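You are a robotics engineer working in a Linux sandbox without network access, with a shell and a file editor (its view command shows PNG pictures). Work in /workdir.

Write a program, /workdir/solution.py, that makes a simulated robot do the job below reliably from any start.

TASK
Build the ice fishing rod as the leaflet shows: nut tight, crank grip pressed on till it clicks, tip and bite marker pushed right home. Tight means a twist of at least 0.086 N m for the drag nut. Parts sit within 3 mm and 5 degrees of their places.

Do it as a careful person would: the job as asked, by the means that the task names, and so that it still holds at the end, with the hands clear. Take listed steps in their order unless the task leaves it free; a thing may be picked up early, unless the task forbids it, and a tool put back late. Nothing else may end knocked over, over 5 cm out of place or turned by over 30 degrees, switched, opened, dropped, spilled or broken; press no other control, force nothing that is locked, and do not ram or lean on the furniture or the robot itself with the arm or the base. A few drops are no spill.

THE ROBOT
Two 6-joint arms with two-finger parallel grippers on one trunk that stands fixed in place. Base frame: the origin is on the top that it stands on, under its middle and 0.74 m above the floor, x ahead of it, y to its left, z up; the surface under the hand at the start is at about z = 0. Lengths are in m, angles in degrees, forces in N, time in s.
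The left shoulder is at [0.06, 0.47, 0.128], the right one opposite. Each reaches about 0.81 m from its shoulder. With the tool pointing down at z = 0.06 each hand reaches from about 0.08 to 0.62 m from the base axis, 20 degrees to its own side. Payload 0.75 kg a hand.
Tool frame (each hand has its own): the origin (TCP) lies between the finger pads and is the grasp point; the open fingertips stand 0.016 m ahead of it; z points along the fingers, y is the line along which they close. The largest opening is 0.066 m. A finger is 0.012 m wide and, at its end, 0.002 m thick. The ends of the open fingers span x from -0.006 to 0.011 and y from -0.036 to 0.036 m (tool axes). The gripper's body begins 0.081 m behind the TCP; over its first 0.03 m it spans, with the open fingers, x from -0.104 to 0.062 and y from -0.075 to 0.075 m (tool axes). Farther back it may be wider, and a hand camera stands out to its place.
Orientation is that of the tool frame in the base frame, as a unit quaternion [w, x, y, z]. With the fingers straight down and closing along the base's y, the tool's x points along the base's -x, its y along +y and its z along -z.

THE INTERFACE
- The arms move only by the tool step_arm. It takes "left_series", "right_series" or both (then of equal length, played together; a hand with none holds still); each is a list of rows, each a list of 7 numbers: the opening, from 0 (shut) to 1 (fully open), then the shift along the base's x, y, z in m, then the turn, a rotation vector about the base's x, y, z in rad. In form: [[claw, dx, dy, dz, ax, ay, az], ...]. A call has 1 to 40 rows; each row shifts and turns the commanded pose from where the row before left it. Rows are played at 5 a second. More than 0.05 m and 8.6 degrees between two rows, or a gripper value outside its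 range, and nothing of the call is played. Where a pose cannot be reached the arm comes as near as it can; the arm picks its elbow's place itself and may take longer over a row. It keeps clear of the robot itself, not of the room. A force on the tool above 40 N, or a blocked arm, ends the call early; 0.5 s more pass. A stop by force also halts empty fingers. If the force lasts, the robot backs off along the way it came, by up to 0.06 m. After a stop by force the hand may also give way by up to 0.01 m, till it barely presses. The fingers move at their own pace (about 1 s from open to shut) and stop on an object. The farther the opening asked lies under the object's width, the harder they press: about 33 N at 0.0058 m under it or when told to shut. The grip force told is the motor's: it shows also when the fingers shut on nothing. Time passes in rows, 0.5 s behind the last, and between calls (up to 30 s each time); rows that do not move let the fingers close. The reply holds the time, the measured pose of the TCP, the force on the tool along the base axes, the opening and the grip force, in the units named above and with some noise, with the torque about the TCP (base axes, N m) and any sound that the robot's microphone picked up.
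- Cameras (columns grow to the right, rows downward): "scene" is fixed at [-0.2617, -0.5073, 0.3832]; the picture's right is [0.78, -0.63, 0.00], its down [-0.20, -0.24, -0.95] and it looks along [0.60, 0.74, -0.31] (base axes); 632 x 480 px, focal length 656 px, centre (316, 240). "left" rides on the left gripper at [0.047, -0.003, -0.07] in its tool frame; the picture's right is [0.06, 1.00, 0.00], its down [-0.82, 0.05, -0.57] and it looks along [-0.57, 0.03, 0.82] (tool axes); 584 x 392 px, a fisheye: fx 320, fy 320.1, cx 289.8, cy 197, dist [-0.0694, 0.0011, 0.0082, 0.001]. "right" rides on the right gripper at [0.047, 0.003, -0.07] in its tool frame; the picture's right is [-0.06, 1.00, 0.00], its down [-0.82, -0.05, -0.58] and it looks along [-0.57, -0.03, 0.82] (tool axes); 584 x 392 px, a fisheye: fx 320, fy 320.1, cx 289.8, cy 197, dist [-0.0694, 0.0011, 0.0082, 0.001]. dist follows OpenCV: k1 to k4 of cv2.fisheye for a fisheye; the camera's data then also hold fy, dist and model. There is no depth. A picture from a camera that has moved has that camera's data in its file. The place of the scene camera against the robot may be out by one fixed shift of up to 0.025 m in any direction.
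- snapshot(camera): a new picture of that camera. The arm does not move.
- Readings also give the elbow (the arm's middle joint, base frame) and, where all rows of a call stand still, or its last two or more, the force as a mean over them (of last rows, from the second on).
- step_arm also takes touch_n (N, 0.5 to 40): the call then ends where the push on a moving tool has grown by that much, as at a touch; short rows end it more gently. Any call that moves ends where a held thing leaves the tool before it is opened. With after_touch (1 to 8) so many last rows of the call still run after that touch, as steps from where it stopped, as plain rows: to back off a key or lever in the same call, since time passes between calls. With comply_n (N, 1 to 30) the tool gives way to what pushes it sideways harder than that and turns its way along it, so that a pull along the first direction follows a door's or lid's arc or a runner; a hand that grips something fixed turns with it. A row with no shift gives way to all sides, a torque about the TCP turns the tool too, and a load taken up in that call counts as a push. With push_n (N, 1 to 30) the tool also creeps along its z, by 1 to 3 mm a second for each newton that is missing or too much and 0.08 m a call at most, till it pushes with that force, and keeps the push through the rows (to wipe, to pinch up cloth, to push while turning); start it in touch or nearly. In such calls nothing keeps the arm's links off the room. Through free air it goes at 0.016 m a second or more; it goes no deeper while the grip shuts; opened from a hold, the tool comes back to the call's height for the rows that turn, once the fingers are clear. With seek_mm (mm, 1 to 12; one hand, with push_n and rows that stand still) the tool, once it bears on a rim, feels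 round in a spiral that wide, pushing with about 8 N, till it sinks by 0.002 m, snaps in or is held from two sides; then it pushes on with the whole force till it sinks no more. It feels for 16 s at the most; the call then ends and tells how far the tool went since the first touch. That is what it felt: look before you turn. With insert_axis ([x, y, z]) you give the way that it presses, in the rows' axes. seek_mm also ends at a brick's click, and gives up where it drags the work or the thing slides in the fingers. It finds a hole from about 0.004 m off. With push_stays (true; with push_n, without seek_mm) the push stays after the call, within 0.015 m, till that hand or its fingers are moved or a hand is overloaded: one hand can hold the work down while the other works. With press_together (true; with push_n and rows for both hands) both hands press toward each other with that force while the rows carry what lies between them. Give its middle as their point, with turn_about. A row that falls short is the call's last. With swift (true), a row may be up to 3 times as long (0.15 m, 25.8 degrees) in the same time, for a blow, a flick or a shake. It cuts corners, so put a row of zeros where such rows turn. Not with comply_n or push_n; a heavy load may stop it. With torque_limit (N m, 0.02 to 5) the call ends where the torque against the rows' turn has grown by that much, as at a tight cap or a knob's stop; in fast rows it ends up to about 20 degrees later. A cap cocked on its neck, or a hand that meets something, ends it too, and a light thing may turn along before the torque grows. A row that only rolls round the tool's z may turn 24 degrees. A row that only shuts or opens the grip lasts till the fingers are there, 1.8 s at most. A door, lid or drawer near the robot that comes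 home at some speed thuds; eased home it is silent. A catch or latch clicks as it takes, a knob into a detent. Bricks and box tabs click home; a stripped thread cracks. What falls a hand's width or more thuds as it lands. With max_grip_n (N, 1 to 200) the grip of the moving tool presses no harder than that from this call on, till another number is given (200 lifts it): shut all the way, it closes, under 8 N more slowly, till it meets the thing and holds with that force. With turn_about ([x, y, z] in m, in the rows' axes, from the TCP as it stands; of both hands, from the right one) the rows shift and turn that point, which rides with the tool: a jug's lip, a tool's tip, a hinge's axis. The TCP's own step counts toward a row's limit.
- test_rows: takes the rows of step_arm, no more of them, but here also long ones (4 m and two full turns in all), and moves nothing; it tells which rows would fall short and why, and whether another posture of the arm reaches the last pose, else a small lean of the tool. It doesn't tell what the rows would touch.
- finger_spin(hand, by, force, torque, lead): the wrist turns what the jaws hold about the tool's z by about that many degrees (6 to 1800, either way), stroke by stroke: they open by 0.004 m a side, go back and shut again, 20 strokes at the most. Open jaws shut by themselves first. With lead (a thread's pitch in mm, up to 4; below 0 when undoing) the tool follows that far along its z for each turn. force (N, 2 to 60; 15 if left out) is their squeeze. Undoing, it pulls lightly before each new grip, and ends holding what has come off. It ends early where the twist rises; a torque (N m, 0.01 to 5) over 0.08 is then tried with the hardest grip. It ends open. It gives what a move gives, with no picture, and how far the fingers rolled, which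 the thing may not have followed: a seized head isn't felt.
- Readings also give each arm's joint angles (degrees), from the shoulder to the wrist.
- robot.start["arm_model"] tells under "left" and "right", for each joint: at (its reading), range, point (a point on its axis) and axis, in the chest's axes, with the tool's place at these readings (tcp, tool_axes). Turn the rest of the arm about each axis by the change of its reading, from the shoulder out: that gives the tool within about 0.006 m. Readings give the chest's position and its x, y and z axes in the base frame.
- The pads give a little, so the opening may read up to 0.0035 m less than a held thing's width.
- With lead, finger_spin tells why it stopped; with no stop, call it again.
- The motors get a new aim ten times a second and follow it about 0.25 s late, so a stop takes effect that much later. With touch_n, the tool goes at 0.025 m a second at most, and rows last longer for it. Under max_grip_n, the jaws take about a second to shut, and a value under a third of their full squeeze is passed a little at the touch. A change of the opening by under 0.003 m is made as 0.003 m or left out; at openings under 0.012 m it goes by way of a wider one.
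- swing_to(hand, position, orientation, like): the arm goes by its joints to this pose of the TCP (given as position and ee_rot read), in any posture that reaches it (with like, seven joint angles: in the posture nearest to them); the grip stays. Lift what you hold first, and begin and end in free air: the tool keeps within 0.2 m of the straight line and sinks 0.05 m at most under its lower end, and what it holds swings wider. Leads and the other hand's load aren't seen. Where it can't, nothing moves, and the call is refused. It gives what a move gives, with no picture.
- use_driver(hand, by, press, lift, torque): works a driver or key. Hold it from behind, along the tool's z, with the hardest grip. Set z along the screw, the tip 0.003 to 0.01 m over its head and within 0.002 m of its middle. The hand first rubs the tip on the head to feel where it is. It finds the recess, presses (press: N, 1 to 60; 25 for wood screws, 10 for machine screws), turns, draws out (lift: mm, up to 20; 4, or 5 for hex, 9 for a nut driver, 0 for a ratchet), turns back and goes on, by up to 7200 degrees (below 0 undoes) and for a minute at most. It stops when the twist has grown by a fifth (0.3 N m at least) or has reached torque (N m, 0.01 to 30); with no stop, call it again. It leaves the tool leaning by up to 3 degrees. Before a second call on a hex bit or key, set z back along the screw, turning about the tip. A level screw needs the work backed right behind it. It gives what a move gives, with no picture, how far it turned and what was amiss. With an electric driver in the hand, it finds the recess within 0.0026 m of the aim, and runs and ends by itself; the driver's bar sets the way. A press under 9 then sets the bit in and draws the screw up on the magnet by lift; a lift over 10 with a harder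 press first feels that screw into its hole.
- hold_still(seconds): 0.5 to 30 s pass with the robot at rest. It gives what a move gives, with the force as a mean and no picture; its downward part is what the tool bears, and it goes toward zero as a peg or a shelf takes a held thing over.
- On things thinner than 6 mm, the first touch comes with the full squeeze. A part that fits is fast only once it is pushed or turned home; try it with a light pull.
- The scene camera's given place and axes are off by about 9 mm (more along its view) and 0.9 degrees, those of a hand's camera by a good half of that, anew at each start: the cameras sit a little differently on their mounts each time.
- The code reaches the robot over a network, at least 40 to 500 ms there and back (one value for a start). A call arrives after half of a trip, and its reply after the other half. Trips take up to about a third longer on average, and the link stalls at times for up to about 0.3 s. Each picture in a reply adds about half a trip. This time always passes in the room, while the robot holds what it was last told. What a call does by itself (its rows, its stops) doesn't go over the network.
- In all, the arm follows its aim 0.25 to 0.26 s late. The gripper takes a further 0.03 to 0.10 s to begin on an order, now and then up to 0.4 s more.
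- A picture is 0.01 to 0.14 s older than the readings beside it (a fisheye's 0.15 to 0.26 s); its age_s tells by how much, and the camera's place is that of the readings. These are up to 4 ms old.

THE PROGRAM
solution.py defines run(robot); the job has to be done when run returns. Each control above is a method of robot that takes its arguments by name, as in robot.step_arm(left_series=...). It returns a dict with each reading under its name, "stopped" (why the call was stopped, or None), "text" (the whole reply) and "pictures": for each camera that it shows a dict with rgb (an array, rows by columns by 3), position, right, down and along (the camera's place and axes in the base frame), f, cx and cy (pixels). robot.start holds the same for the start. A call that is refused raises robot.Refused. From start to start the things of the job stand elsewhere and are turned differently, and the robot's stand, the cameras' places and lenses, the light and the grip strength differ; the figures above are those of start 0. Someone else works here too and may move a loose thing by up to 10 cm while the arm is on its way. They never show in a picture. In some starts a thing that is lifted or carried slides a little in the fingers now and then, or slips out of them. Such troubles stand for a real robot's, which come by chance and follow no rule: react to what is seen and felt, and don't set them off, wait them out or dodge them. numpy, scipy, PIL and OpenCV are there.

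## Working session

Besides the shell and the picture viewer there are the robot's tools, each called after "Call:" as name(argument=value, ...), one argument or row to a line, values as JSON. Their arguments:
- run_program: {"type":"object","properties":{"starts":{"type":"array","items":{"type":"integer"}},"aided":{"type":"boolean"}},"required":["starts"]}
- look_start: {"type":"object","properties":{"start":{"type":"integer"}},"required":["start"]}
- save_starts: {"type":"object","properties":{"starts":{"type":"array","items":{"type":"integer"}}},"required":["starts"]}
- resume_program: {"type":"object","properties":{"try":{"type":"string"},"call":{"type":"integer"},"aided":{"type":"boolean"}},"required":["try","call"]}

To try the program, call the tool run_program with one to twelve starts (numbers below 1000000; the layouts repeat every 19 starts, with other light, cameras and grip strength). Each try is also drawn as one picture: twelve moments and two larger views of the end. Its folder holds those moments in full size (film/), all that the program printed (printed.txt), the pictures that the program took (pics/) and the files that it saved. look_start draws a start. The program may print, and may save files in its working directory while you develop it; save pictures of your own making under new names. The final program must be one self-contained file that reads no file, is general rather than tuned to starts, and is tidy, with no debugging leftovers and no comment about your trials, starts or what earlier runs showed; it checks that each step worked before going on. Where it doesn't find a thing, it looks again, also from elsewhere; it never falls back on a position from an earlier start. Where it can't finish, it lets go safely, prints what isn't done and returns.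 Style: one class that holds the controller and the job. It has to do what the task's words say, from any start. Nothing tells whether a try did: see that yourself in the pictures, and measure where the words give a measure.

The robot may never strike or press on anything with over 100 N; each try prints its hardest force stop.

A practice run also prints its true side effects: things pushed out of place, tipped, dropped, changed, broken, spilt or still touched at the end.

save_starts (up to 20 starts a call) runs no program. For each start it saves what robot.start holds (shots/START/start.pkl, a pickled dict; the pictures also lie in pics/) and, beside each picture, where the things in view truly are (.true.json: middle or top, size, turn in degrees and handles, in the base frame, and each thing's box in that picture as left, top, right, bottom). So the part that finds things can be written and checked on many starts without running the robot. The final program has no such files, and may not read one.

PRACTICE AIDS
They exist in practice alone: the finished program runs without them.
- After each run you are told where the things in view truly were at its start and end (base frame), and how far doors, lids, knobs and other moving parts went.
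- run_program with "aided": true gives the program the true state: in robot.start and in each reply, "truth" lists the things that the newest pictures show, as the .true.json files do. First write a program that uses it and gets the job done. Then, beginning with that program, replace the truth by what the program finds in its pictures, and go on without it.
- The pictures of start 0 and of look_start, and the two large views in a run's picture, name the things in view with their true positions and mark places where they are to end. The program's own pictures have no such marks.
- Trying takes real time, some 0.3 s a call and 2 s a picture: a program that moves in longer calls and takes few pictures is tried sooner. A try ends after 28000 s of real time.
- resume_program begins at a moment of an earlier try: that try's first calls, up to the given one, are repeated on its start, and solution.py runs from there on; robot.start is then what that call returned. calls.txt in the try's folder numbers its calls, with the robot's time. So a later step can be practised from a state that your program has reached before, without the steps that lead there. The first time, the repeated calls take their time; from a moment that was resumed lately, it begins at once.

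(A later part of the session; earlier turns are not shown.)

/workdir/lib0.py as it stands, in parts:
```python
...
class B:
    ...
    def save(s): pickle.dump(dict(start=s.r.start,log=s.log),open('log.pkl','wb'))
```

```bash
cd /workdir && sed -n 743,1186p solution.py
```

```text
# ---------------------------------------------------------------- the controller and the job

TRAVEL_HEIGHT, CARRY_HEIGHT, TOO_TIGHT, ATTEMPTS = 0.1, 0.075, -8 * MM, 8
FINGER_END, PAD_MIDDLE = 16 * MM, 3 * MM
BY_THE_TIPS = offset(-PAD_MIDDLE, 0, -FINGER_END)
NUT_HOME, STROKE, TIGHT, PROOFS = 26.4 * MM, 310 * DEG, 0.086, 2
SLANTS = np.array([47, -43, 2]) * DEG
LANE = np.array([(x, y, 0.014) for x in np.arange(0.09, 0.34, 0.01) for y in (-0.012, 0.012)])
SWEEP = lathe(None, [(60, 40), (105, 80), (125, 112), (400, 112)], sides=24)


class RodBuilder:
    """Builds the rod with both arms, guided by the hands' cameras.

    One Kalman filter holds the errors of the joints' readings and the places of the loose parts. A part's frame is
    relative to its carrier: the table (None), the hand that holds it, or the part on which it is mounted. A step that
    goes wrong raises a RuntimeError that says how, and is tried again.
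    """

    def __init__(self, robot):
        self.robot, self.parts = robot, make_parts()
        self.handle = self.parts['handle']
        self.reply = self.view = self.mishap = None
        self.clicked, self.place_limit, self.vain_searches = False, -np.inf, 0
        self.left, self.right = self.arms = [self.make_arm(name, 12 * k) for k, name in enumerate(('left', 'right'))]
        for number, part in enumerate(self.parts.values()):
            part.slot = np.arange(6) + 24 + 6 * number
        self.errors = np.zeros(24)
        self.doubt = np.diag(np.r_[ZERO_SPREAD, SAG_SPREAD, ZERO_SPREAD, SAG_SPREAD, np.ones(6 * len(self.parts))] ** 2)
        self.read(robot.start)
        for arm in self.arms:
            arm.mount = self.find_mount(arm, robot.start['pictures'][arm.name])
            self.rebase(arm)

    def make_arm(self, name, slot):
        start = self.robot.start
        shoulder = np.add(start['chest position'], start['arm_model'][name]['point'][1])
        return Record(name=name, shoulder=shoulder, zero=np.arange(6) + slot, sag=np.arange(6) + slot + 6, told=None,
                      drag=np.zeros(6), grip=OPENING, mount=None, holds=None, carrier=None, parked=False,
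                      rest=pointing((0.25, np.sign(shoulder[1]) * 0.42, 0.24), np.pi))

    # ------------------------------------------------------------ moving

    def read(self, reply):
        """Take in the readings of a reply."""
        self.reply = reply
        self.clicked |= 'snap' in reply.get('heard', '') or 'click' in reply.get('heard', '')
        for arm in self.arms:
            rotation = Rotation.from_quat(np.roll(reply[arm.name + '_ee_rot'], -1)).as_matrix()
            told = backward(arm.shoulder, pose(rotation, reply[arm.name + '_position']))
            kept = 1.0 if arm.told is None else np.exp(-np.abs(told - arm.told).max() / (60 * DEG))
            self.errors[arm.sag] *= kept
            self.doubt[arm.sag] *= kept
            self.doubt[:, arm.sag] *= kept
            self.doubt[arm.sag, arm.sag] += (1 - kept ** 2) * SAG_SPREAD ** 2
            arm.told, arm.width = told, reply[arm.name + '_width']
        self.locate_arms()

    def locate_arms(self):
        for arm in self.arms:
            arm.joints = arm.told + self.errors[arm.zero] + self.errors[arm.sag]
            arm.frame = forward(arm.shoulder, arm.joints)
        if self.view:
            self.view.pose = self.view.arm.frame @ self.view.arm.mount

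    def rebase(self, arm):
        """Count the commanded pose from the measured one, as the robot does after a stop."""
        arm.aim, arm.lead = forward(arm.shoulder, arm.told), np.zeros(6)
        arm.lead_doubt = np.tile(np.diag([0.4 * DEG, 0.1 * DEG]) ** 2, (6, 1, 1))

    def command(self, aims, **options):
        """Play rows through the commanded poses, a list for each arm's name. Tell whether they ran to their end."""
        arms, rows = [arm for arm in self.arms if arm.name in aims], {name: [] for name in aims}
        for goals in zip(*(aims[arm.name] for arm in arms)):
            steps = np.array([difference(goal, arm.aim, np.zeros(3)) for arm, goal in zip(arms, goals)])
            count = int(np.max(np.linalg.norm(steps.reshape(-1, 2, 3), axis=2) / (0.048, 8.4 * DEG))) + 1
            for arm, goal, step in zip(arms, goals, steps):
                rows[arm.name] += [[float(arm.grip / OPENING), *(step / count).tolist()]] * count
                arm.aim = goal
        self.view = None
        for first in range(0, len(rows[arms[0].name]), 40):
            series = {name + '_series': rows[name][first:first + 40] for name in rows}
            self.read(self.robot.step_arm(**series, **options))
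            if self.reply['stopped'] or 'out of reach' in self.reply['text']:
                for arm in arms:
                    self.rebase(arm)
                return False
        for arm in arms:
            arm.lead = backward(arm.shoulder, arm.aim) - arm.told
        return True

    def follow(self, arm, path, free=True):
        """Go through joint angles, each joint aimed ahead by its friction."""
        aims, start, last, lead, way = [], arm.told, arm.told, arm.lead, np.zeros(6)
        for joints in np.array(path) - (arm.joints - arm.told):
            moving = np.abs(joints - last) > np.where(np.sign(joints - last) == np.sign(lead), 0.02 * DEG, LEAST_RETURN)
            way, last = np.where(moving, np.sign(joints - last), way), np.where(moving, joints, last)
            lead = np.where(way != 0, way * (friction(joints) + arm.drag), lead)
            aims.append(forward(arm.shoulder, joints + lead))
        if self.command({arm.name: aims}):
            self.mend_aim(arm, way * (free and not self.bears(arm)), np.abs(arm.told - start))
        elif self.reply['stopped'] or np.abs(arm.told - last).max() > 5 * DEG:
            raise RuntimeError(self.reply['stopped'] or f'the {arm.name} hand cannot reach where it is to go')

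    def mend_aim(self, arm, way, travel):
        """Learn from the joints that moved freely how their friction and the commanded pose have drifted."""
        arm.lead_doubt += np.diag([0.012 * travel[:3].max() + 0.03 * DEG, 0.002 * travel[:3].max()]) ** 2
        excess = arm.lead - way * (friction(arm.told) + arm.drag)
        for joint in np.flatnonzero(way):
            slope, doubt = np.array([1, way[joint]]), arm.lead_doubt[joint]
            gain = doubt @ slope / (slope @ doubt @ slope + (0.07 * DEG + 0.005 * travel[joint]) ** 2)
            arm.lead[joint] -= gain[0] * excess[joint]
            arm.drag[joint] += gain[1] * excess[joint]
            arm.lead_doubt[joint] = doubt - np.outer(gain, slope @ doubt)
        arm.aim = forward(arm.shoulder, arm.told + arm.lead)

    def bears(self, arm):
        """Whether the hand presses down on something."""
        return self.reply[arm.name + '_force'][2] > 13

    def move(self, arm, goal, within=None, step=0.02, free=True):
        """Go straight to a tool pose, and creep on till it is reached within that much sideways."""
        arm.parked = False
        self.follow(arm, straight(arm.shoulder, arm.frame, goal, step), free)
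        for leeway in np.linspace(1, 3, 12 if within else 0):
            miss = difference(goal, arm.frame, np.zeros(3))
            axis = self.where(arm.holds)[:3, 2] if arm.holds else UP
            askew = np.linalg.norm(miss[3:]) > leeway * 0.6 * DEG
            if max(np.linalg.norm(np.cross(miss[:3], axis)), abs(miss[:3] @ axis) / 2) < leeway * within and not askew:
                break
            if self.bears(arm):
                goal = offset(z=0.5 * MM - miss[2]) @ goal
                miss[2] = 0.5 * MM
            slopes = jacobian(arm.shoulder, arm.joints, arm.frame[:3, 3])
            used = 6 if askew else 3
            nudge = np.pad(np.linalg.solve(slopes[:used, :used], miss[:used]), (0, 6 - used))
            self.follow(arm, [arm.joints + nudge], free)

    def advance(self, arm, goal, way, step=2.5 * MM):
        """Creep along a line to a tool pose. Return how much of the way is left where the tool is held up."""
        stalls, left = 0, (goal - arm.frame)[:3, 3] @ way
        while left > 0.6 * MM and stalls < 2:
            self.move(arm, offset(*(-way * max(left - step, -0.5 * MM))) @ goal)
            before, left = left, (goal - arm.frame)[:3, 3] @ way
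            stalls = stalls + 1 if before - left < 0.35 * step else 0
        return left

    def centre(self, arm):
        """Aim each joint at the middle of its friction, so that the arm stays put."""
        self.command({arm.name: [forward(arm.shoulder, arm.told)]})

    def roll(self, arm, angle, step=8 * DEG, **options):
        """Turn the wrist alone to that angle. Tell whether it got there."""
        turns = np.linspace(0, angle - arm.joints[5], int(abs(angle - arm.joints[5]) / step) + 2)[1:]
        return self.command({arm.name: [arm.aim @ pose(rot_z(by)) for by in turns]}, **options)

    def pushing(self, arm, told, force):
        """The commanded pose that makes an arm with those joint readings push with about that force."""
        torques = force @ jacobian(arm.shoulder, arm.joints, arm.frame[:3, 3])[:3]
        return {arm.name: [forward(arm.shoulder, told + torques / STIFFNESS)]}

    def jaws(self, arm, width, force=200):
        arm.grip = float(np.clip(width, 0, OPENING))
        self.command({arm.name: [arm.aim]}, max_grip_n=force)

    def bend_elbows(self, least):
        """Park an arm by its joints where its elbow reads fewer degrees, as rows might bend it the wrong way."""
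        for arm in self.arms:
            if self.reply[arm.name + '_joint angles'][3] < least:
                self.read(self.robot.swing_to(hand=arm.name, position=arm.rest[:3, 3].tolist(),
                                              orientation=[0, 0, 1, 0], like=[15, -29, 0, 113, 0, 97, 15]))
                self.rebase(arm)

    def other(self, arm):
        return self.right if arm is self.left else self.left

    def travel(self, arm, goal):
        """Go to a tool pose, with the other arm out of the way unless it holds something."""
        if not self.other(arm).holds:
            self.park(self.other(arm))
        self.fly(arm, goal)

    def park(self, arm):
        if not arm.parked:
            self.fly(arm, arm.rest)
            arm.parked = True

    def fly(self, arm, goal):
        """Go to a tool pose over the things on the table, turning the hand where it has room."""
        ends = [self.raised(arm, frame) for frame in (arm.frame, goal)]
        between = (ends[0][:3, 3] + ends[1][:3, 3]) / 2
        routes = [[]] + [[pose(end[:3, :3], (x, y, max(between[2], height))) for end in ends]
                         for height in (0.12, 0.2) for x, y in ((0.26, between[1]), (0.3, arm.shoulder[1] * 0.35))]
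        shape, pieces, best = self.shape_of(arm), self.obstacles(arm), None
        for route in routes:
            stops = [ends[0], *route, ends[1]]
            path = [joints for leg in zip(stops, stops[1:]) for joints in straight(arm.shoulder, *leg, 0.04)]
            gap = min(self.room(forward(arm.shoulder, joints), shape, pieces) + min(slack(joints), 0)
                      for joints in path)
            if best is None or gap > best[0] + 2 * MM:
                best = gap, path
            if gap > 2 * MM:
                break
        arm.parked = False
        self.follow(arm, straight(arm.shoulder, arm.frame, ends[0], 0.02) + best[1])
        if not np.allclose(goal, ends[1]):
            self.move(arm, goal)

    def raised(self, arm, frame):
        """The pose at the height for travel, drawn toward the shoulder where it would be out of reach."""
        height = CARRY_HEIGHT if arm.holds and not arm.holds.lying else TRAVEL_HEIGHT
        frame = offset(z=max(height - frame[2, 3], 0)) @ frame
        for _ in range(10):
            if backward(arm.shoulder, frame)[2] < JOINT_LOW[2]:
                frame = offset(*(5 * MM * unit(arm.shoulder - frame[:3, 3]) * (1, 1, 0))) @ frame
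        return frame

    # ------------------------------------------------------------ room to move

    def where(self, thing):
        return thing.frame if thing.carrier is None else self.where(thing.carrier) @ thing.frame

    def known(self, thing):
        return thing is None or thing.frame is not None and self.known(thing.carrier)

    def rides_on(self, thing, carrier):
        return thing is not None and (thing is carrier or self.rides_on(thing.carrier, carrier))

    def pieces(self, *left_out):
        """The solids of all known parts but these and what they carry, with their frames."""
        return [(piece, self.where(part)) for part in self.parts.values() for piece in part.solids
                if self.known(part) and not any(self.rides_on(part, out) for out in left_out)]

    def fixtures(self):
        """The robot's feet, and the stands on which the washers and the tip were laid out."""
        found = [(POST, np.eye(4))] + [(FOOT, offset(*arm.shoulder[:2])) for arm in self.arms]
        cork, brass, tip = (self.parts[name].home for name in ('cork', 'brass', 'tip'))
        if cork is not None and brass is not None:
            found.append((BOARD, pose(rot_z(heading((brass - cork)[:3, 3])), cork[:3, 3] * (1, 1, 0))))
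        if tip is not None:
            found.append((TIP_REST, pose(rot_z(heading(tip[:3, 2])), tip[:3, 3] * (1, 1, 0))))
        return found

    def obstacles(self, arm, *left_out):
        other = self.other(arm)
        hand = [(piece, other.frame) for piece in hand_shape(other.width).solids] if other.holds else []
        return self.pieces(arm, *left_out) + self.fixtures() + hand

    def shape_of(self, arm, width=None):
        load = carry(arm.holds.frame, arm.holds.skin) if arm.holds else NO_LOAD
        return hand_shape(arm.width if width is None else width, load)

    def room(self, tool, shape, pieces):
        """The room to spare at a tool pose: to things, to the table, and to the leaflet that leans behind the parts."""
        points = carry(tool, shape.points)
        laid_out = [carry(part.home, part.middle)[0] for name, part in self.parts.items()
                    if part.home is not None and name in ('cork', 'brass', 'tip')]
        back = max([carry(tool, (0, 0, FINGER_END))[0], *laid_out]) + 0.035
        behind = np.where(points[:, 2] < 0.28, back + 0.33 * points[:, 2] - points[:, 0], 1)
        gap = min((points[:, 2] - shape.margins + 2 * MM).min(), (behind - shape.margins).min(), 0.03)
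        return distance_to(pieces, points, shape.margins, gap) if gap > TOO_TIGHT else gap

    def ease(self, arm, tool, shape, pieces, rise=0.04):
        """What speaks against a tool pose that is approached from above; None where it cannot be taken."""
        joints = backward(arm.shoulder, tool)
        spare = min(slack(joints), slack(backward(arm.shoulder, offset(z=rise) @ tool)))
        if spare < 0:
            return None
        gap = self.room(tool, shape, pieces)
        if gap <= TOO_TIGHT:
            return None
        strain = max(0, 1 - spare / (20 * DEG)) + max(0, 2.5 - joints[2] / (20 * DEG)) + 0.1 * abs(joints[5])
        return strain + max(0, 1 - gap / (3 * MM)) + 8 * max(0, -gap / (3 * MM))

    # ------------------------------------------------------------ seeing

    def look(self, arm):
        """Take a picture with a hand's camera."""
        self.read(self.robot.hold_still(seconds=0.5))
        picture = self.robot.snapshot(camera=arm.name)['pictures'][arm.name]
        self.view = view = make_view(picture, arm.frame @ arm.mount)
        view.arm = arm
        mask_fingers(view, arm.width, arm.frame)
        return view

    def find_mount(self, arm, picture):
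        """Where the camera truly sits on the hand, from the open fingers in its picture."""
        axes = Rotation.from_matrix(np.array([picture[name] for name in ('right', 'down', 'along')]).T).as_matrix()
        given = inverse(forward(arm.shoulder, arm.told)) @ pose(axes, picture['position'])
        view, fingers = make_view(picture, given), Record(solids=finger_solids(arm.width, 'black'), middle=given[:3, 3])
        fits = [fit(view, fingers, offset(*(along * given[:3, 2])), np.eye(4), firm(7 * MM, 0.4 * DEG, 0.4 * DEG),
                    reaches=(35, 25, 12, 6, 3, 2, 2)) for along in (-0.012, 0, 0.012)]
        return inverse(max(fits, key=lambda found: found.score).frame) @ given

    def link(self, part):
        """How the filter's errors show in a sighting of a part, and how such a sighting scatters."""
        arm, middle = self.view.arm, carry(self.where(part), part.middle)
        slopes, thing = np.zeros((6, len(self.doubt))), part
        while thing is not None and thing is not arm:
            lever = np.eye(6)
            lever[:3, 3:] = np.cross(middle - carry(self.where(thing), thing.middle), np.eye(3))
            axes = np.eye(3) if thing.carrier is None else self.where(thing.carrier)[:3, :3]
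            slopes[:, thing.slot] = lever @ np.kron(np.eye(2), axes)
            thing = thing.carrier
        if thing is None:
            slopes[:, arm.zero] = slopes[:, arm.sag] = -jacobian(arm.shoulder, arm.joints, middle)
        sight = middle - self.view.pose[:3, 3]
        distance = np.linalg.norm(sight)
        depth = distance * (0.002 + 0.1 * MM / np.sqrt(part.area / np.pi) + 0.02 * distance)
        tilt = (2.5 if part.lying else 0.8) * DEG
        return slopes, np.linalg.inv(firm(0.002 * distance, tilt, 0.8 * DEG, unit(sight), depth))

    def learn(self, part, found):
        """Correct the filter by a fit; a part that is far from where it was expected is taken to have moved."""
        for anew in (part.frame is None, True):
            if anew and part.carrier is None:
                self.set_down(part, found.frame, 0.05, 1.0)
            elif anew and part.carrier is self.view.arm:
                self.loosen(part, (4, 0.3, 4), (3, 15, 3))
            elif anew:
                self.loosen(part, (5, 5, 5), (10, 10, 10))
            slopes, scatter = self.link(part)
            spread = slopes @ self.doubt @ slopes.T + scatter
            weigh = np.linalg.inv(np.eye(6) + found.information @ spread)
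            pull = weigh @ (found.information @ difference(found.frame, self.where(part), part.middle) + found.pull)
            found.surprise = pull @ spread @ pull
            if anew or found.surprise < 25:
                break
        self.correct(self.doubt @ slopes.T @ pull)
        self.doubt -= self.doubt @ slopes.T @ weigh @ found.information @ slopes @ self.doubt
        self.doubt = (self.doubt + self.doubt.T) / 2
        sunk, height = part.levels.min() - 0.5 * MM - carry(part.frame, part.middle)[2], part.slot[2]
        if part.carrier is None and sunk > 0 and not tumbled(part, part.frame):
            self.correct(sunk * self.doubt[height] / self.doubt[height, height])

    def correct(self, step):
        self.errors += step[:24]
        for part in self.parts.values():
            if part.frame is not None:
                part.frame = change(part.frame, step[part.slot], carry(part.frame, part.middle))
                part.home = part.home if part.touched else part.frame
        self.locate_arms()

    def attach(self, part, carrier, frame, shifts, turns):
        """Take a part to be on a carrier at that frame, within shifts (mm) and turns (degrees) along its axes."""
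        part.carrier, part.frame = carrier, frame if carrier is None else inverse(self.where(carrier)) @ frame
        self.doubt[part.slot] = 0
        self.doubt[:, part.slot] = 0
        self.doubt[part.slot, part.slot] = np.r_[np.multiply(shifts, MM), np.multiply(turns, DEG)] ** 2

    def set_down(self, part, frame, shift, spin):
        """Take a part to rest about there, not known better than by that shift and spin."""
        if part.fallen and tumbled(part, frame):
            rise, tilt = 5, 8
        else:
            levels = part.levels if part.touched else part.levels[:part.laid_out]
            frame = resting(part, np.r_[carry(frame, part.middle)[:2], levels.mean()], yaw_of(part, frame))
            rise, tilt = 0.4 + 0.7 * np.ptp(levels) / MM, part.tilt
        self.attach(part, None, frame, (shift / MM, shift / MM, rise), (tilt, tilt, spin / DEG))

    def loosen(self, part, shifts, turns):
        """Allow for a part's having been nudged."""
        self.doubt[part.slot, part.slot] += np.r_[np.multiply(shifts, MM), np.multiply(turns, DEG)] ** 2

    def hiders(self, part, frame):
        """The solids of other parts that stand high enough to hide a part at that frame."""
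        foot = foot_of(part, frame)
        others = [(piece, place) for piece, place in self.pieces() if not any(piece is own for own in part.solids)]
        return [(piece, place) for piece, place in others if carry(place, piece.points)[:, 2].max() > foot + 2 * MM]

    def track(self, part):
        """Find a part near where it is expected in the last picture. Tell whether it was there."""
        view, expected = self.view, self.where(part)
        others = self.hiders(part, expected)
        slopes, scatter = self.link(part)
        spread = slopes @ self.doubt @ slopes.T + scatter + np.diag([1.5 * MM] * 3 + [1 * DEG] * 3) ** 2
        distance = np.linalg.norm(carry(expected, part.middle) - view.pose[:3, 3])
        span = np.clip(3 * np.sqrt(spread[0, 0] + spread[1, 1]) / distance * view.focal[0], 12, 45)
        pivot = view.arm.frame[:3, 1] if part.carrier is view.arm else None
        found = fit_near(view, part, expected, 2 * spread, span, others, pivot)
        if found.score < (0.5 if part.carrier is None else 0.4):
            return False
        self.learn(part, found)
        if part.colour == 'white' and part.carrier is None and wrong_way_round(view, part):
            part.frame = part.frame @ END_FOR_END
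        return True

    def search(self, part, least=0.0):
        """Find a loose part anywhere in the last picture. Tell whether it was found."""
        whole = with_riders(part, [rider for rider in self.parts.values() if rider.carrier is part])
        fits = [fit_resting(self.view, whole, guess) for guess in blob_guesses(self.view, whole)]
        fits = [found for found in fits if found.merit > max(whole.least, least) and not self.taken(part, found.frame)]
        if fits:
            found = max(fits, key=lambda found: found.merit)
            part.frame, part.merit = None, found.merit
            self.learn(part, found)
            self.track(part)
        return bool(fits)

    def taken(self, part, frame):
        """Whether a place cannot be this part's: off the work area, inside another part, or twice found empty."""
        middle = carry(frame, part.middle)
        inside = distance_to(self.pieces(part), middle[None]) < -4 * MM * part.touched
        empty = sum(np.linalg.norm(middle - spot) < 0.015 for spot in part.missed) > 1
        return inside or empty or not (-0.05 < middle[0] < 0.65 and abs(middle[1]) < 0.62)

    def overlook(self, arm, tool):
        """Take a picture from high up, with the other arm and empty fingers out of the way."""
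        self.park(self.other(arm))
        self.fly(arm, tool)
        if not arm.holds and arm.grip < OPENING:
            self.jaws(arm, OPENING)
        self.look(arm)

    def survey(self, wanted):
        """Look over the table from above till these parts are found; after a vain search, from other angles."""
        aside = pose(rot_z((0, 25, -25)[self.vain_searches % 3] * DEG))
        for x, y, yaw, lean in SURVEY_POSES:
            self.overlook(self.left if y > 0 else self.right, pointing((x, y, 0.22), yaw * DEG, lean * DEG) @ aside)
            for part in self.parts.values():
                if part.carrier is None and not (part.frame is not None and self.track(part)):
                    self.search(part, 0.0 if part.frame is None else part.merit + 0.05)
            if all(part.frame is not None for part in wanted):
                return
        self.vain_searches += 1
        for part in wanted:
            part.missed = []
        raise RuntimeError('not found: ' + ', '.join(part.title for part in wanted if part.frame is None))

    def find(self, arm, part):
        """Look at a part that is expected below the hand; else look for it from higher up, then from elsewhere."""
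        self.look(arm)
        if self.track(part) or self.search(part):
            return
        part.missed.append(carry(part.frame, part.middle))
        self.overlook(arm, self.raised(arm, offset(z=0.22 - arm.frame[2, 3]) @ arm.frame))
        if not self.search(part):
            part.frame = None
            self.survey([part])
        part.missed = [spot for spot in part.missed if part is not self.handle]

    # ------------------------------------------------------------ picking up
```

Call:
run_program(
  starts=[140,141,142,143,144,145,146,147,148,149,150,151],
  aided=false,
)

```text
start 140: the program ran to its end; ended at 862 s after 695 calls; force stops 0; side effects: none; picture: runs/062_start140/film.png
truly, at the start (base frame, m): rod handle middle [0.189, 0.001, 0.02], turned 46.0 degrees; cork washer middle [0.41, 0.152, 0.02], turned -93.0 degrees; red line spool middle [0.065, -0.174, 0.012], turned -95.0 degrees; brass washer middle [0.408, 0.097, 0.019], turned -93.0 degrees; yellow rod tip middle [0.392, -0.156, 0.02], turned -99.0 degrees; bite marker middle [0.35, -0.138, 0.02], turned -99.0 degrees; drag nut middle [0.336, 0.095, 0.007], turned -139.0 degrees; crank grip middle [0.511, 0.162, 0.006], turned -152.0 degrees; parts board middle [0.411, 0.167, 0.012], turned -93.0 degrees; tip rest middle [0.372, -0.137, 0.011], turned -99.0 degrees; leaflet middle [0.583, -0.168, 0.133], turned -85.0 degrees
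truly, at the end (base frame, m): rod handle middle [0.217, 0.027, 0.02], turned -90.0 degrees; red line spool middle [0.217, -0.005, 0.023], turned -5.0 degrees; brass washer middle [0.217, -0.005, 0.026], turned 117.0 degrees; yellow rod tip middle [0.216, -0.159, 0.013], turned -90.0 degrees; bite marker middle [0.215, -0.27, 0.011], turned -91.0 degrees; drag nut middle [0.217, -0.006, 0.034], turned 146.0 degrees; crank grip middle [0.239, -0.007, 0.038], turned 98.0 degrees; parts board middle [0.411, 0.167, 0.012], turned -93.0 degrees; tip rest middle [0.373, -0.138, 0.011], turned -99.0 degrees; leaflet middle [0.583, -0.168, 0.133], turned -85.0 degrees
The rod is built.

start 141: the program ran to its end; ended at 986 s after 631 calls; force stops 0; side effects: none; picture: runs/062_start141/film.png
truly, at the start (base frame, m): rod handle middle [0.203, 0.219, 0.02], turned 6.0 degrees; cork washer middle [0.441, 0.273, 0.02], turned -67.0 degrees; red line spool middle [0.257, -0.094, 0.012], turned 74.0 degrees; brass washer middle [0.463, 0.222, 0.019], turned -67.0 degrees; yellow rod tip middle [0.442, 0.037, 0.02], turned -78.0 degrees; bite marker middle [0.396, 0.039, 0.02], turned -78.0 degrees; drag nut middle [0.262, 0.337, 0.007], turned 32.0 degrees; crank grip middle [0.339, 0.462, 0.006], turned 160.0 degrees; ice fishing lure middle [0.63, -0.4, 0.006], turned -88.0 degrees; parts board middle [0.435, 0.286, 0.012], turned -67.0 degrees; ice fishing lure middle [0.67, -0.32, 0.006], turned -101.0 degrees; cloudberry jar middle [0.68, -0.72, 0.053], turned -127.0 degrees; woolly hat middle [0.62, 0.648, 0.093], turned -75.0 degrees; leaflet middle [0.632, 0.199, 0.133], turned -89.0 degrees
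truly, at the end (base frame, m): rod handle middle [0.187, 0.035, 0.02], turned -92.0 degrees; red line spool middle [0.186, 0.001, 0.023], turned 160.0 degrees; brass washer middle [0.186, 0.002, 0.026], turned 97.0 degrees; yellow rod tip middle [0.181, -0.151, 0.013], turned -92.0 degrees; bite marker middle [0.177, -0.262, 0.011], turned -92.0 degrees; drag nut middle [0.186, 0.002, 0.034], turned -9.0 degrees; crank grip middle [0.165, 0.009, 0.038], turned 2.0 degrees; parts board middle [0.435, 0.286, 0.012], turned -67.0 degrees; ice fishing lure middle [0.63, -0.4, 0.006], turned -88.0 degrees
The rod is built.

start 142: the program ran to its end; ended at 850 s after 620 calls; force stops 0; side effects: none; picture: runs/062_start142/film.png
truly, at the start (base frame, m): rod handle middle [0.187, 0.159, 0.02], turned 126.0 degrees; cork washer middle [0.401, 0.116, 0.02], turned -89.0 degrees; red line spool middle [0.15, -0.032, 0.012], turned 69.0 degrees; brass washer middle [0.402, 0.061, 0.019], turned -89.0 degrees; yellow rod tip middle [0.372, -0.097, 0.02], turned -64.0 degrees; bite marker middle [0.327, -0.107, 0.02], turned -64.0 degrees; drag nut middle [0.4, 0.161, 0.015], turned -89.0 degrees; crank grip middle [0.346, 0.33, 0.006], turned -179.0 degrees; tip rest middle [0.345, -0.094, 0.011], turned -64.0 degrees; leaflet middle [0.57, 0.014, 0.133], turned -88.0 degrees; parts board middle [0.401, 0.131, 0.012], turned -89.0 degrees; woolly hat middle [0.621, 0.448, 0.093], turned -75.0 degrees
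truly, at the end (base frame, m): rod handle middle [0.217, 0.065, 0.02], turned -90.0 degrees; red line spool middle [0.217, 0.031, 0.023], turned -137.0 degrees; brass washer middle [0.217, 0.031, 0.026], turned -140.0 degrees; yellow rod tip middle [0.217, -0.121, 0.013], turned -90.0 degrees; bite marker middle [0.218, -0.233, 0.011], turned -89.0 degrees; drag nut middle [0.217, 0.032, 0.034], turned 10.0 degrees; crank grip middle [0.201, 0.016, 0.038], turned 20.0 degrees; parts board middle [0.401, 0.131, 0.012], turned -89.0 degrees; tip rest middle [0.345, -0.094, 0.011], turned -64.0 degrees; woolly hat middle [0.621, 0.448, 0.093], turned -75.0 degrees
The rod is built.

start 143: the program ran to its end; ended at 848 s after 696 calls; force stops 0; side effects: none; picture: runs/062_start143/film.png
truly, at the start (base frame, m): rod handle middle [0.126, -0.01, 0.02], turned -107.0 degrees; cork washer middle [0.36, 0.035, 0.02], turned -96.0 degrees; red line spool middle [0.107, -0.289, 0.012], turned 18.0 degrees; brass washer middle [0.354, -0.02, 0.019], turned -96.0 degrees; yellow rod tip middle [0.317, -0.21, 0.02], turned -93.0 degrees; bite marker middle [0.273, -0.196, 0.02], turned -93.0 degrees; drag nut middle [0.322, 0.252, 0.007], turned -96.0 degrees; crank grip middle [0.391, 0.271, 0.006], turned -98.0 degrees; parts board middle [0.361, 0.049, 0.012], turned -96.0 degrees; tip rest middle [0.295, -0.194, 0.011], turned -93.0 degrees; leaflet middle [0.555, -0.19, 0.133], turned -86.0 degrees; woolly hat middle [0.571, 0.398, 0.093], turned -75.0 degrees
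truly, at the end (base frame, m): rod handle middle [0.204, 0.034, 0.02], turned -90.0 degrees; red line spool middle [0.204, 0.001, 0.023], turned 157.0 degrees; brass washer middle [0.204, 0.002, 0.026], turned 105.0 degrees; yellow rod tip middle [0.206, -0.152, 0.013], turned -89.0 degrees; bite marker middle [0.207, -0.263, 0.011], turned -90.0 degrees; drag nut middle [0.205, 0.001, 0.034], turned 40.0 degrees; crank grip middle [0.184, 0.009, 0.038], turned -5.0 degrees; tip rest middle [0.297, -0.194, 0.011], turned -93.0 degrees; woolly hat middle [0.571, 0.398, 0.093], turned -75.0 degrees; leaflet middle [0.555, -0.19, 0.133], turned -86.0 degrees
The rod is built.

start 144: the program ran to its end; ended at 1062 s after 695 calls; force stops 0; side effects: none; picture: runs/062_start144/film.png
truly, at the start (base frame, m): rod handle middle [0.26, 0.105, 0.02], turned -148.0 degrees; cork washer middle [0.372, 0.366, 0.02], turned -116.0 degrees; red line spool middle [0.31, -0.203, 0.012], turned -43.0 degrees; brass washer middle [0.348, 0.317, 0.019], turned -116.0 degrees; yellow rod tip middle [0.479, 0.014, 0.02], turned -83.0 degrees; bite marker middle [0.433, 0.02, 0.02], turned -83.0 degrees; drag nut middle [0.377, 0.225, 0.007], turned -179.0 degrees; crank grip middle [0.551, 0.406, 0.006], turned 12.0 degrees; tip rest middle [0.455, 0.026, 0.011], turned -83.0 degrees; leaflet middle [0.636, 0.098, 0.133], turned -90.0 degrees; parts board middle [0.379, 0.38, 0.012], turned -116.0 degrees
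truly, at the end (base frame, m): rod handle middle [0.219, 0.035, 0.02], turned -92.0 degrees; red line spool middle [0.217, 0.002, 0.023], turned 178.0 degrees; brass washer middle [0.217, 0.002, 0.026], turned -123.0 degrees; yellow rod tip middle [0.211, -0.151, 0.013], turned -92.0 degrees; bite marker middle [0.207, -0.262, 0.011], turned -92.0 degrees; drag nut middle [0.218, 0.002, 0.034], turned 111.0 degrees; crank grip middle [0.195, 0.003, 0.038], turned 20.0 degrees; parts board middle [0.379, 0.38, 0.012], turned -116.0 degrees
The rod is built.

start 145: the program ran to its end; ended at 893 s after 677 calls; force stops 0; side effects: none; picture: runs/062_start145/film.png
truly, at the start (base frame, m): rod handle middle [0.105, 0.172, 0.02], turned 128.0 degrees; cork washer middle [0.357, 0.269, 0.02], turned -86.0 degrees; red line spool middle [0.262, -0.114, 0.012], turned -97.0 degrees; brass washer middle [0.361, 0.214, 0.019], turned -86.0 degrees; yellow rod tip middle [0.339, 0.034, 0.02], turned -103.0 degrees; bite marker middle [0.298, 0.055, 0.02], turned -103.0 degrees; drag nut middle [0.434, 0.214, 0.007], turned 2.0 degrees; crank grip middle [0.475, 0.398, 0.006], turned -7.0 degrees; tip rest middle [0.32, 0.054, 0.011], turned -103.0 degrees; parts board middle [0.356, 0.284, 0.012], turned -86.0 degrees; woolly hat middle [0.571, 0.598, 0.093], turned -75.0 degrees; leaflet middle [0.577, 0.108, 0.133], turned -88.0 degrees
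truly, at the end (base frame, m): rod handle middle [0.198, 0.028, 0.02], turned -94.0 degrees; red line spool middle [0.195, -0.005, 0.023], turned -8.0 degrees; brass washer middle [0.196, -0.004, 0.026], turned -28.0 degrees; yellow rod tip middle [0.186, -0.158, 0.013], turned -94.0 degrees; bite marker middle [0.178, -0.269, 0.011], turned -94.0 degrees; drag nut middle [0.196, -0.005, 0.034], turned -83.0 degrees; crank grip middle [0.217, -0.008, 0.038], turned -11.0 degrees; parts board middle [0.355, 0.285, 0.012], turned -86.0 degrees; ice fishing lure middle [0.58, -0.45, 0.006], turned -88.0 degrees; woolly hat middle [0.571, 0.598, 0.093], turned -75.0 degrees; ice fishing lure middle [0.62, -0.37, 0.006], turned -101.0 degrees; tip rest middle [0.321, 0.054, 0.011], turned -103.0 degrees
Mishap: the left hand cannot reach where it is to go
The rod is built.

start 146: the program ran to its end; ended at 1084 s after 670 calls; force stops 0; side effects: none; picture: runs/062_start146/film.png
truly, at the start (base frame, m): rod handle middle [0.137, -0.197, 0.02], turned 168.0 degrees; cork washer middle [0.322, 0.074, 0.02], turned -120.0 degrees; red line spool middle [0.333, -0.186, 0.012], turned 124.0 degrees; brass washer middle [0.294, 0.027, 0.019], turned -120.0 degrees; yellow rod tip middle [0.457, -0.16, 0.02], turned -93.0 degrees; bite marker middle [0.414, -0.147, 0.02], turned -93.0 degrees; drag nut middle [0.441, 0.135, 0.007], turned -59.0 degrees; crank grip middle [0.299, 0.279, 0.006], turned -84.0 degrees; parts board middle [0.33, 0.087, 0.012], turned -120.0 degrees; tip rest middle [0.436, -0.144, 0.011], turned -93.0 degrees; leaflet middle [0.628, -0.123, 0.133], turned -92.0 degrees
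truly, at the end (base frame, m): rod handle middle [0.19, 0.027, 0.02], turned -88.0 degrees; red line spool middle [0.191, -0.006, 0.023], turned -114.0 degrees; brass washer middle [0.192, -0.005, 0.026], turned 132.0 degrees; yellow rod tip middle [0.196, -0.159, 0.013], turned -88.0 degrees; bite marker middle [0.2, -0.27, 0.011], turned -88.0 degrees; drag nut middle [0.191, -0.006, 0.034], turned -60.0 degrees; crank grip middle [0.182, -0.026, 0.038], turned 90.0 degrees; tip rest middle [0.436, -0.144, 0.011], turned -93.0 degrees; woolly hat middle [0.621, 0.448, 0.093], turned -75.0 degrees; parts board middle [0.33, 0.087, 0.012], turned -120.0 degrees
The rod is built.

start 147: the program ran to its end; ended at 784 s after 587 calls; force stops 0; side effects: none; picture: runs/062_start147/film.png
truly, at the start (base frame, m): rod handle middle [0.195, 0.165, 0.02], turned -77.0 degrees; cork washer middle [0.371, 0.215, 0.02], turned -87.0 degrees; red line spool middle [0.196, -0.147, 0.012], turned -74.0 degrees; brass washer middle [0.374, 0.16, 0.019], turned -87.0 degrees; yellow rod tip middle [0.445, -0.019, 0.02], turned -64.0 degrees; bite marker middle [0.4, -0.028, 0.02], turned -64.0 degrees; drag nut middle [0.442, 0.118, 0.007], turned 92.0 degrees; crank grip middle [0.437, 0.248, 0.006], turned 131.0 degrees; tip rest middle [0.418, -0.015, 0.011], turned -64.0 degrees; parts board middle [0.37, 0.23, 0.012], turned -87.0 degrees; leaflet middle [0.623, 0.023, 0.133], turned -87.0 degrees
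truly, at the end (base frame, m): rod handle middle [0.221, 0.033, 0.02], turned -91.0 degrees; red line spool middle [0.221, -0.001, 0.023], turned 13.0 degrees; brass washer middle [0.222, 0.001, 0.026], turned 177.0 degrees; yellow rod tip middle [0.219, -0.153, 0.013], turned -91.0 degrees; bite marker middle [0.218, -0.264, 0.011], turned -91.0 degrees; drag nut middle [0.221, 0.0, 0.034], turned 26.0 degrees; crank grip middle [0.243, 0.004, 0.038], turned 5.0 degrees; parts board middle [0.37, 0.23, 0.012], turned -87.0 degrees
The rod is built.

start 148: the program ran to its end; ended at 871 s after 713 calls; force stops 0; side effects: none; picture: runs/062_start148/film.png
truly, at the start (base frame, m): rod handle middle [0.16, 0.128, 0.02], turned 101.0 degrees; cork washer middle [0.393, 0.293, 0.02], turned -94.0 degrees; red line spool middle [0.305, 0.159, 0.012], turned 83.0 degrees; brass washer middle [0.389, 0.238, 0.019], turned -94.0 degrees; yellow rod tip middle [0.485, -0.102, 0.02], turned -90.0 degrees; bite marker middle [0.441, -0.091, 0.02], turned -90.0 degrees; drag nut middle [0.435, 0.092, 0.007], turned -150.0 degrees; crank grip middle [0.346, 0.361, 0.006], turned 4.0 degrees; tip rest middle [0.463, -0.087, 0.011], turned -90.0 degrees; parts board middle [0.394, 0.308, 0.012], turned -94.0 degrees; leaflet middle [0.643, 0.05, 0.133], turned -91.0 degrees
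truly, at the end (base frame, m): rod handle middle [0.212, 0.036, 0.02], turned -92.0 degrees; red line spool middle [0.211, 0.004, 0.023], turned 120.0 degrees; brass washer middle [0.211, 0.004, 0.026], turned -118.0 degrees; yellow rod tip middle [0.206, -0.15, 0.013], turned -92.0 degrees; bite marker middle [0.203, -0.261, 0.011], turned -92.0 degrees; drag nut middle [0.211, 0.003, 0.034], turned -89.0 degrees; crank grip middle [0.2, 0.023, 0.038], turned 94.0 degrees; parts board middle [0.394, 0.308, 0.012], turned -94.0 degrees; woolly hat middle [0.621, 0.548, 0.093], turned -75.0 degrees
The rod is built.

start 149: the program ran to its end; ended at 781 s after 621 calls; force stops 0; side effects: none; picture: runs/062_start149/film.png
truly, at the start (base frame, m): rod handle middle [0.159, 0.166, 0.02], turned 148.0 degrees; cork washer middle [0.359, 0.161, 0.02], turned -84.0 degrees; red line spool middle [0.209, -0.248, 0.012], turned -168.0 degrees; brass washer middle [0.365, 0.106, 0.019], turned -84.0 degrees; yellow rod tip middle [0.381, -0.134, 0.02], turned -74.0 degrees; bite marker middle [0.335, -0.136, 0.02], turned -74.0 degrees; drag nut middle [0.461, 0.173, 0.007], turned -75.0 degrees; crank grip middle [0.42, 0.31, 0.006], turned 81.0 degrees; tip rest middle [0.356, -0.126, 0.011], turned -74.0 degrees; leaflet middle [0.561, -0.073, 0.133], turned -89.0 degrees; parts board middle [0.357, 0.176, 0.012], turned -84.0 degrees
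truly, at the end (base frame, m): rod handle middle [0.223, 0.038, 0.02], turned -93.0 degrees; red line spool middle [0.221, 0.005, 0.023], turned -91.0 degrees; brass washer middle [0.219, 0.005, 0.026], turned 5.0 degrees; yellow rod tip middle [0.213, -0.148, 0.013], turned -93.0 degrees; bite marker middle [0.208, -0.26, 0.011], turned -93.0 degrees; drag nut middle [0.221, 0.005, 0.034], turned -142.0 degrees; crank grip middle [0.221, -0.017, 0.038], turned -99.0 degrees; parts board middle [0.357, 0.176, 0.012], turned -84.0 degrees; tip rest middle [0.358, -0.125, 0.011], turned -75.0 degrees; ice fishing lure middle [0.58, -0.55, 0.006], turned -88.0 degrees; ice fishing lure middle [0.62, -0.47, 0.006], turned -101.0 degrees
The rod is built.

start 150: the program ran to its end; ended at 993 s after 663 calls; force stops 0; side effects: none; picture: runs/062_start150/film.png
truly, at the start (base frame, m): rod handle middle [0.269, -0.153, 0.02], turned -88.0 degrees; cork washer middle [0.421, 0.128, 0.02], turned -86.0 degrees; red line spool middle [0.039, -0.169, 0.012], turned -95.0 degrees; brass washer middle [0.425, 0.073, 0.019], turned -86.0 degrees; yellow rod tip middle [0.451, -0.096, 0.02], turned -96.0 degrees; bite marker middle [0.408, -0.081, 0.02], turned -96.0 degrees; drag nut middle [0.28, 0.175, 0.007], turned -132.0 degrees; crank grip middle [0.394, 0.292, 0.006], turned 176.0 degrees; parts board middle [0.42, 0.143, 0.012], turned -86.0 degrees; tip rest middle [0.43, -0.079, 0.011], turned -96.0 degrees; leaflet middle [0.621, -0.131, 0.133], turned -85.0 degrees
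truly, at the end (base frame, m): rod handle middle [0.207, 0.033, 0.02], turned -92.0 degrees; red line spool middle [0.206, 0.001, 0.023], turned -13.0 degrees; brass washer middle [0.206, 0.001, 0.026], turned -139.0 degrees; yellow rod tip middle [0.201, -0.153, 0.013], turned -92.0 degrees; bite marker middle [0.197, -0.264, 0.011], turned -93.0 degrees; drag nut middle [0.206, 0.0, 0.034], turned 156.0 degrees; crank grip middle [0.228, -0.004, 0.038], turned -11.0 degrees; parts board middle [0.42, 0.143, 0.012], turned -86.0 degrees; woolly hat middle [0.62, 0.448, 0.093], turned -75.0 degrees
The rod is built.

start 151: the program ran to its end; ended at 912 s after 672 calls; force stops 0; side effects: none; picture: runs/062_start151/film.png
truly, at the start (base frame, m): rod handle middle [0.201, 0.13, 0.02], turned 10.0 degrees; cork washer middle [0.368, 0.29, 0.02], turned -100.0 degrees; red line spool middle [0.2, -0.135, 0.012], turned -71.0 degrees; brass washer middle [0.359, 0.236, 0.019], turned -100.0 degrees; yellow rod tip middle [0.455, 0.027, 0.02], turned -71.0 degrees; bite marker middle [0.41, 0.024, 0.02], turned -71.0 degrees; drag nut middle [0.454, 0.287, 0.007], turned -26.0 degrees; crank grip middle [0.493, 0.392, 0.006], turned -29.0 degrees; parts board middle [0.371, 0.305, 0.012], turned -100.0 degrees; tip rest middle [0.429, 0.034, 0.011], turned -71.0 degrees; woolly hat middle [0.621, 0.598, 0.093], turned -75.0 degrees; leaflet middle [0.628, 0.072, 0.133], turned -85.0 degrees
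truly, at the end (base frame, m): rod handle middle [0.226, 0.033, 0.02], turned -90.0 degrees; red line spool middle [0.226, 0.0, 0.023], turned -8.0 degrees; brass washer middle [0.226, 0.0, 0.026], turned -106.0 degrees; yellow rod tip middle [0.228, -0.153, 0.013], turned -89.0 degrees; bite marker middle [0.229, -0.264, 0.011], turned -90.0 degrees; drag nut middle [0.226, 0.0, 0.034], turned 67.0 degrees; crank grip middle [0.248, -0.004, 0.038], turned 0.0 degrees; parts board middle [0.369, 0.304, 0.012], turned -100.0 degrees; ice fishing lure middle [0.63, -0.45, 0.006], turned -88.0 degrees; woolly hat middle [0.621, 0.598, 0.093], turned -75.0 degrees
The rod is built.
```

```bash
cd /workdir && cmp solution.py /tmp/final_a.py && echo same && ls runs/062_start140 && for d in runs/062_start*; do echo "$d: $(tr '\n' '|' < $d/printed.txt)"; done; ls runs/062_start145/film
```

```text
same
calls.txt
film
film.png
pics
printed.txt
solution.py
runs/062_start140: The rod is built.|
runs/062_start141: The rod is built.|
runs/062_start142: The rod is built.|
runs/062_start143: The rod is built.|
runs/062_start144: The rod is built.|
runs/062_start145: Mishap: the left hand cannot reach where it is to go|The rod is built.|
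runs/062_start146: The rod is built.|
runs/062_start147: The rod is built.|
runs/062_start148: The rod is built.|
runs/062_start149: The rod is built.|
runs/062_start150: The rod is built.|
runs/062_start151: The rod is built.|
00_0s.png
01_42s.png
02_65s.png
03_97s.png
04_139s.png
05_202s.png
06_254s.png
07_372s.png
08_527s.png
09_690s.png
10_766s.png
11_893s.png
```

View /workdir/runs/062_start145/film.png

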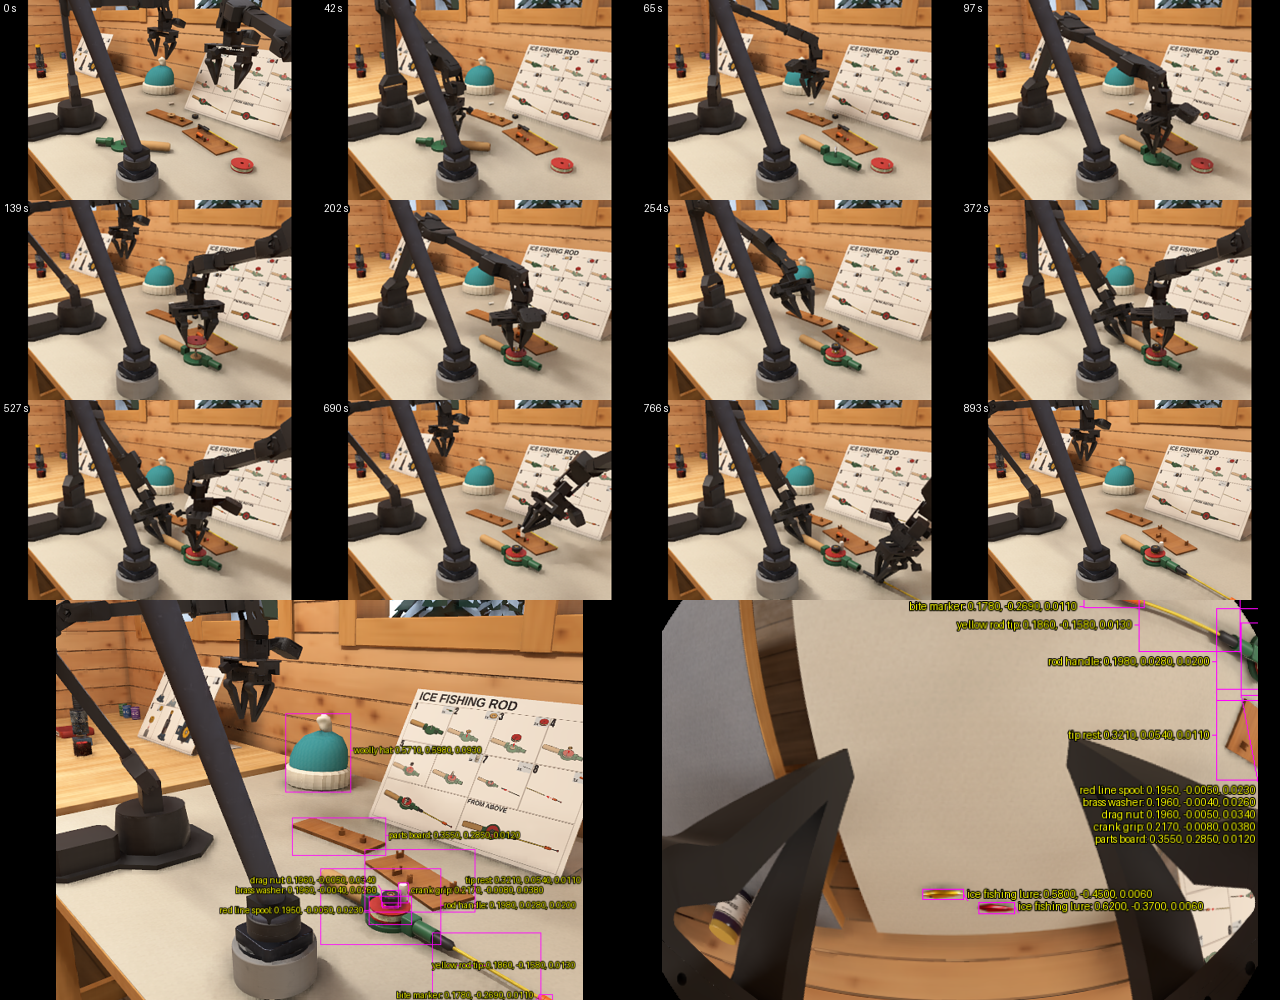

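```bash
cd /workdir && python - <<'E'
from PIL import Image, ImageDraw
import glob
ds=sorted(glob.glob('runs/062_start*'))
M=Image.new('RGB',(4*421,3*320))
for k,d in enumerate(ds):
    i=Image.open(sorted(glob.glob(d+'/film/11_*'))[0]).convert('RGB').resize((421,320),Image.LANCZOS)
    ImageDraw.Draw(i).text((3,3),d[-3:],fill=(255,255,0))
    M.paste(i,((k%4)*421,(k//4)*320))
M.save('/tmp/a.png')
E
```

```text
(no output)
```

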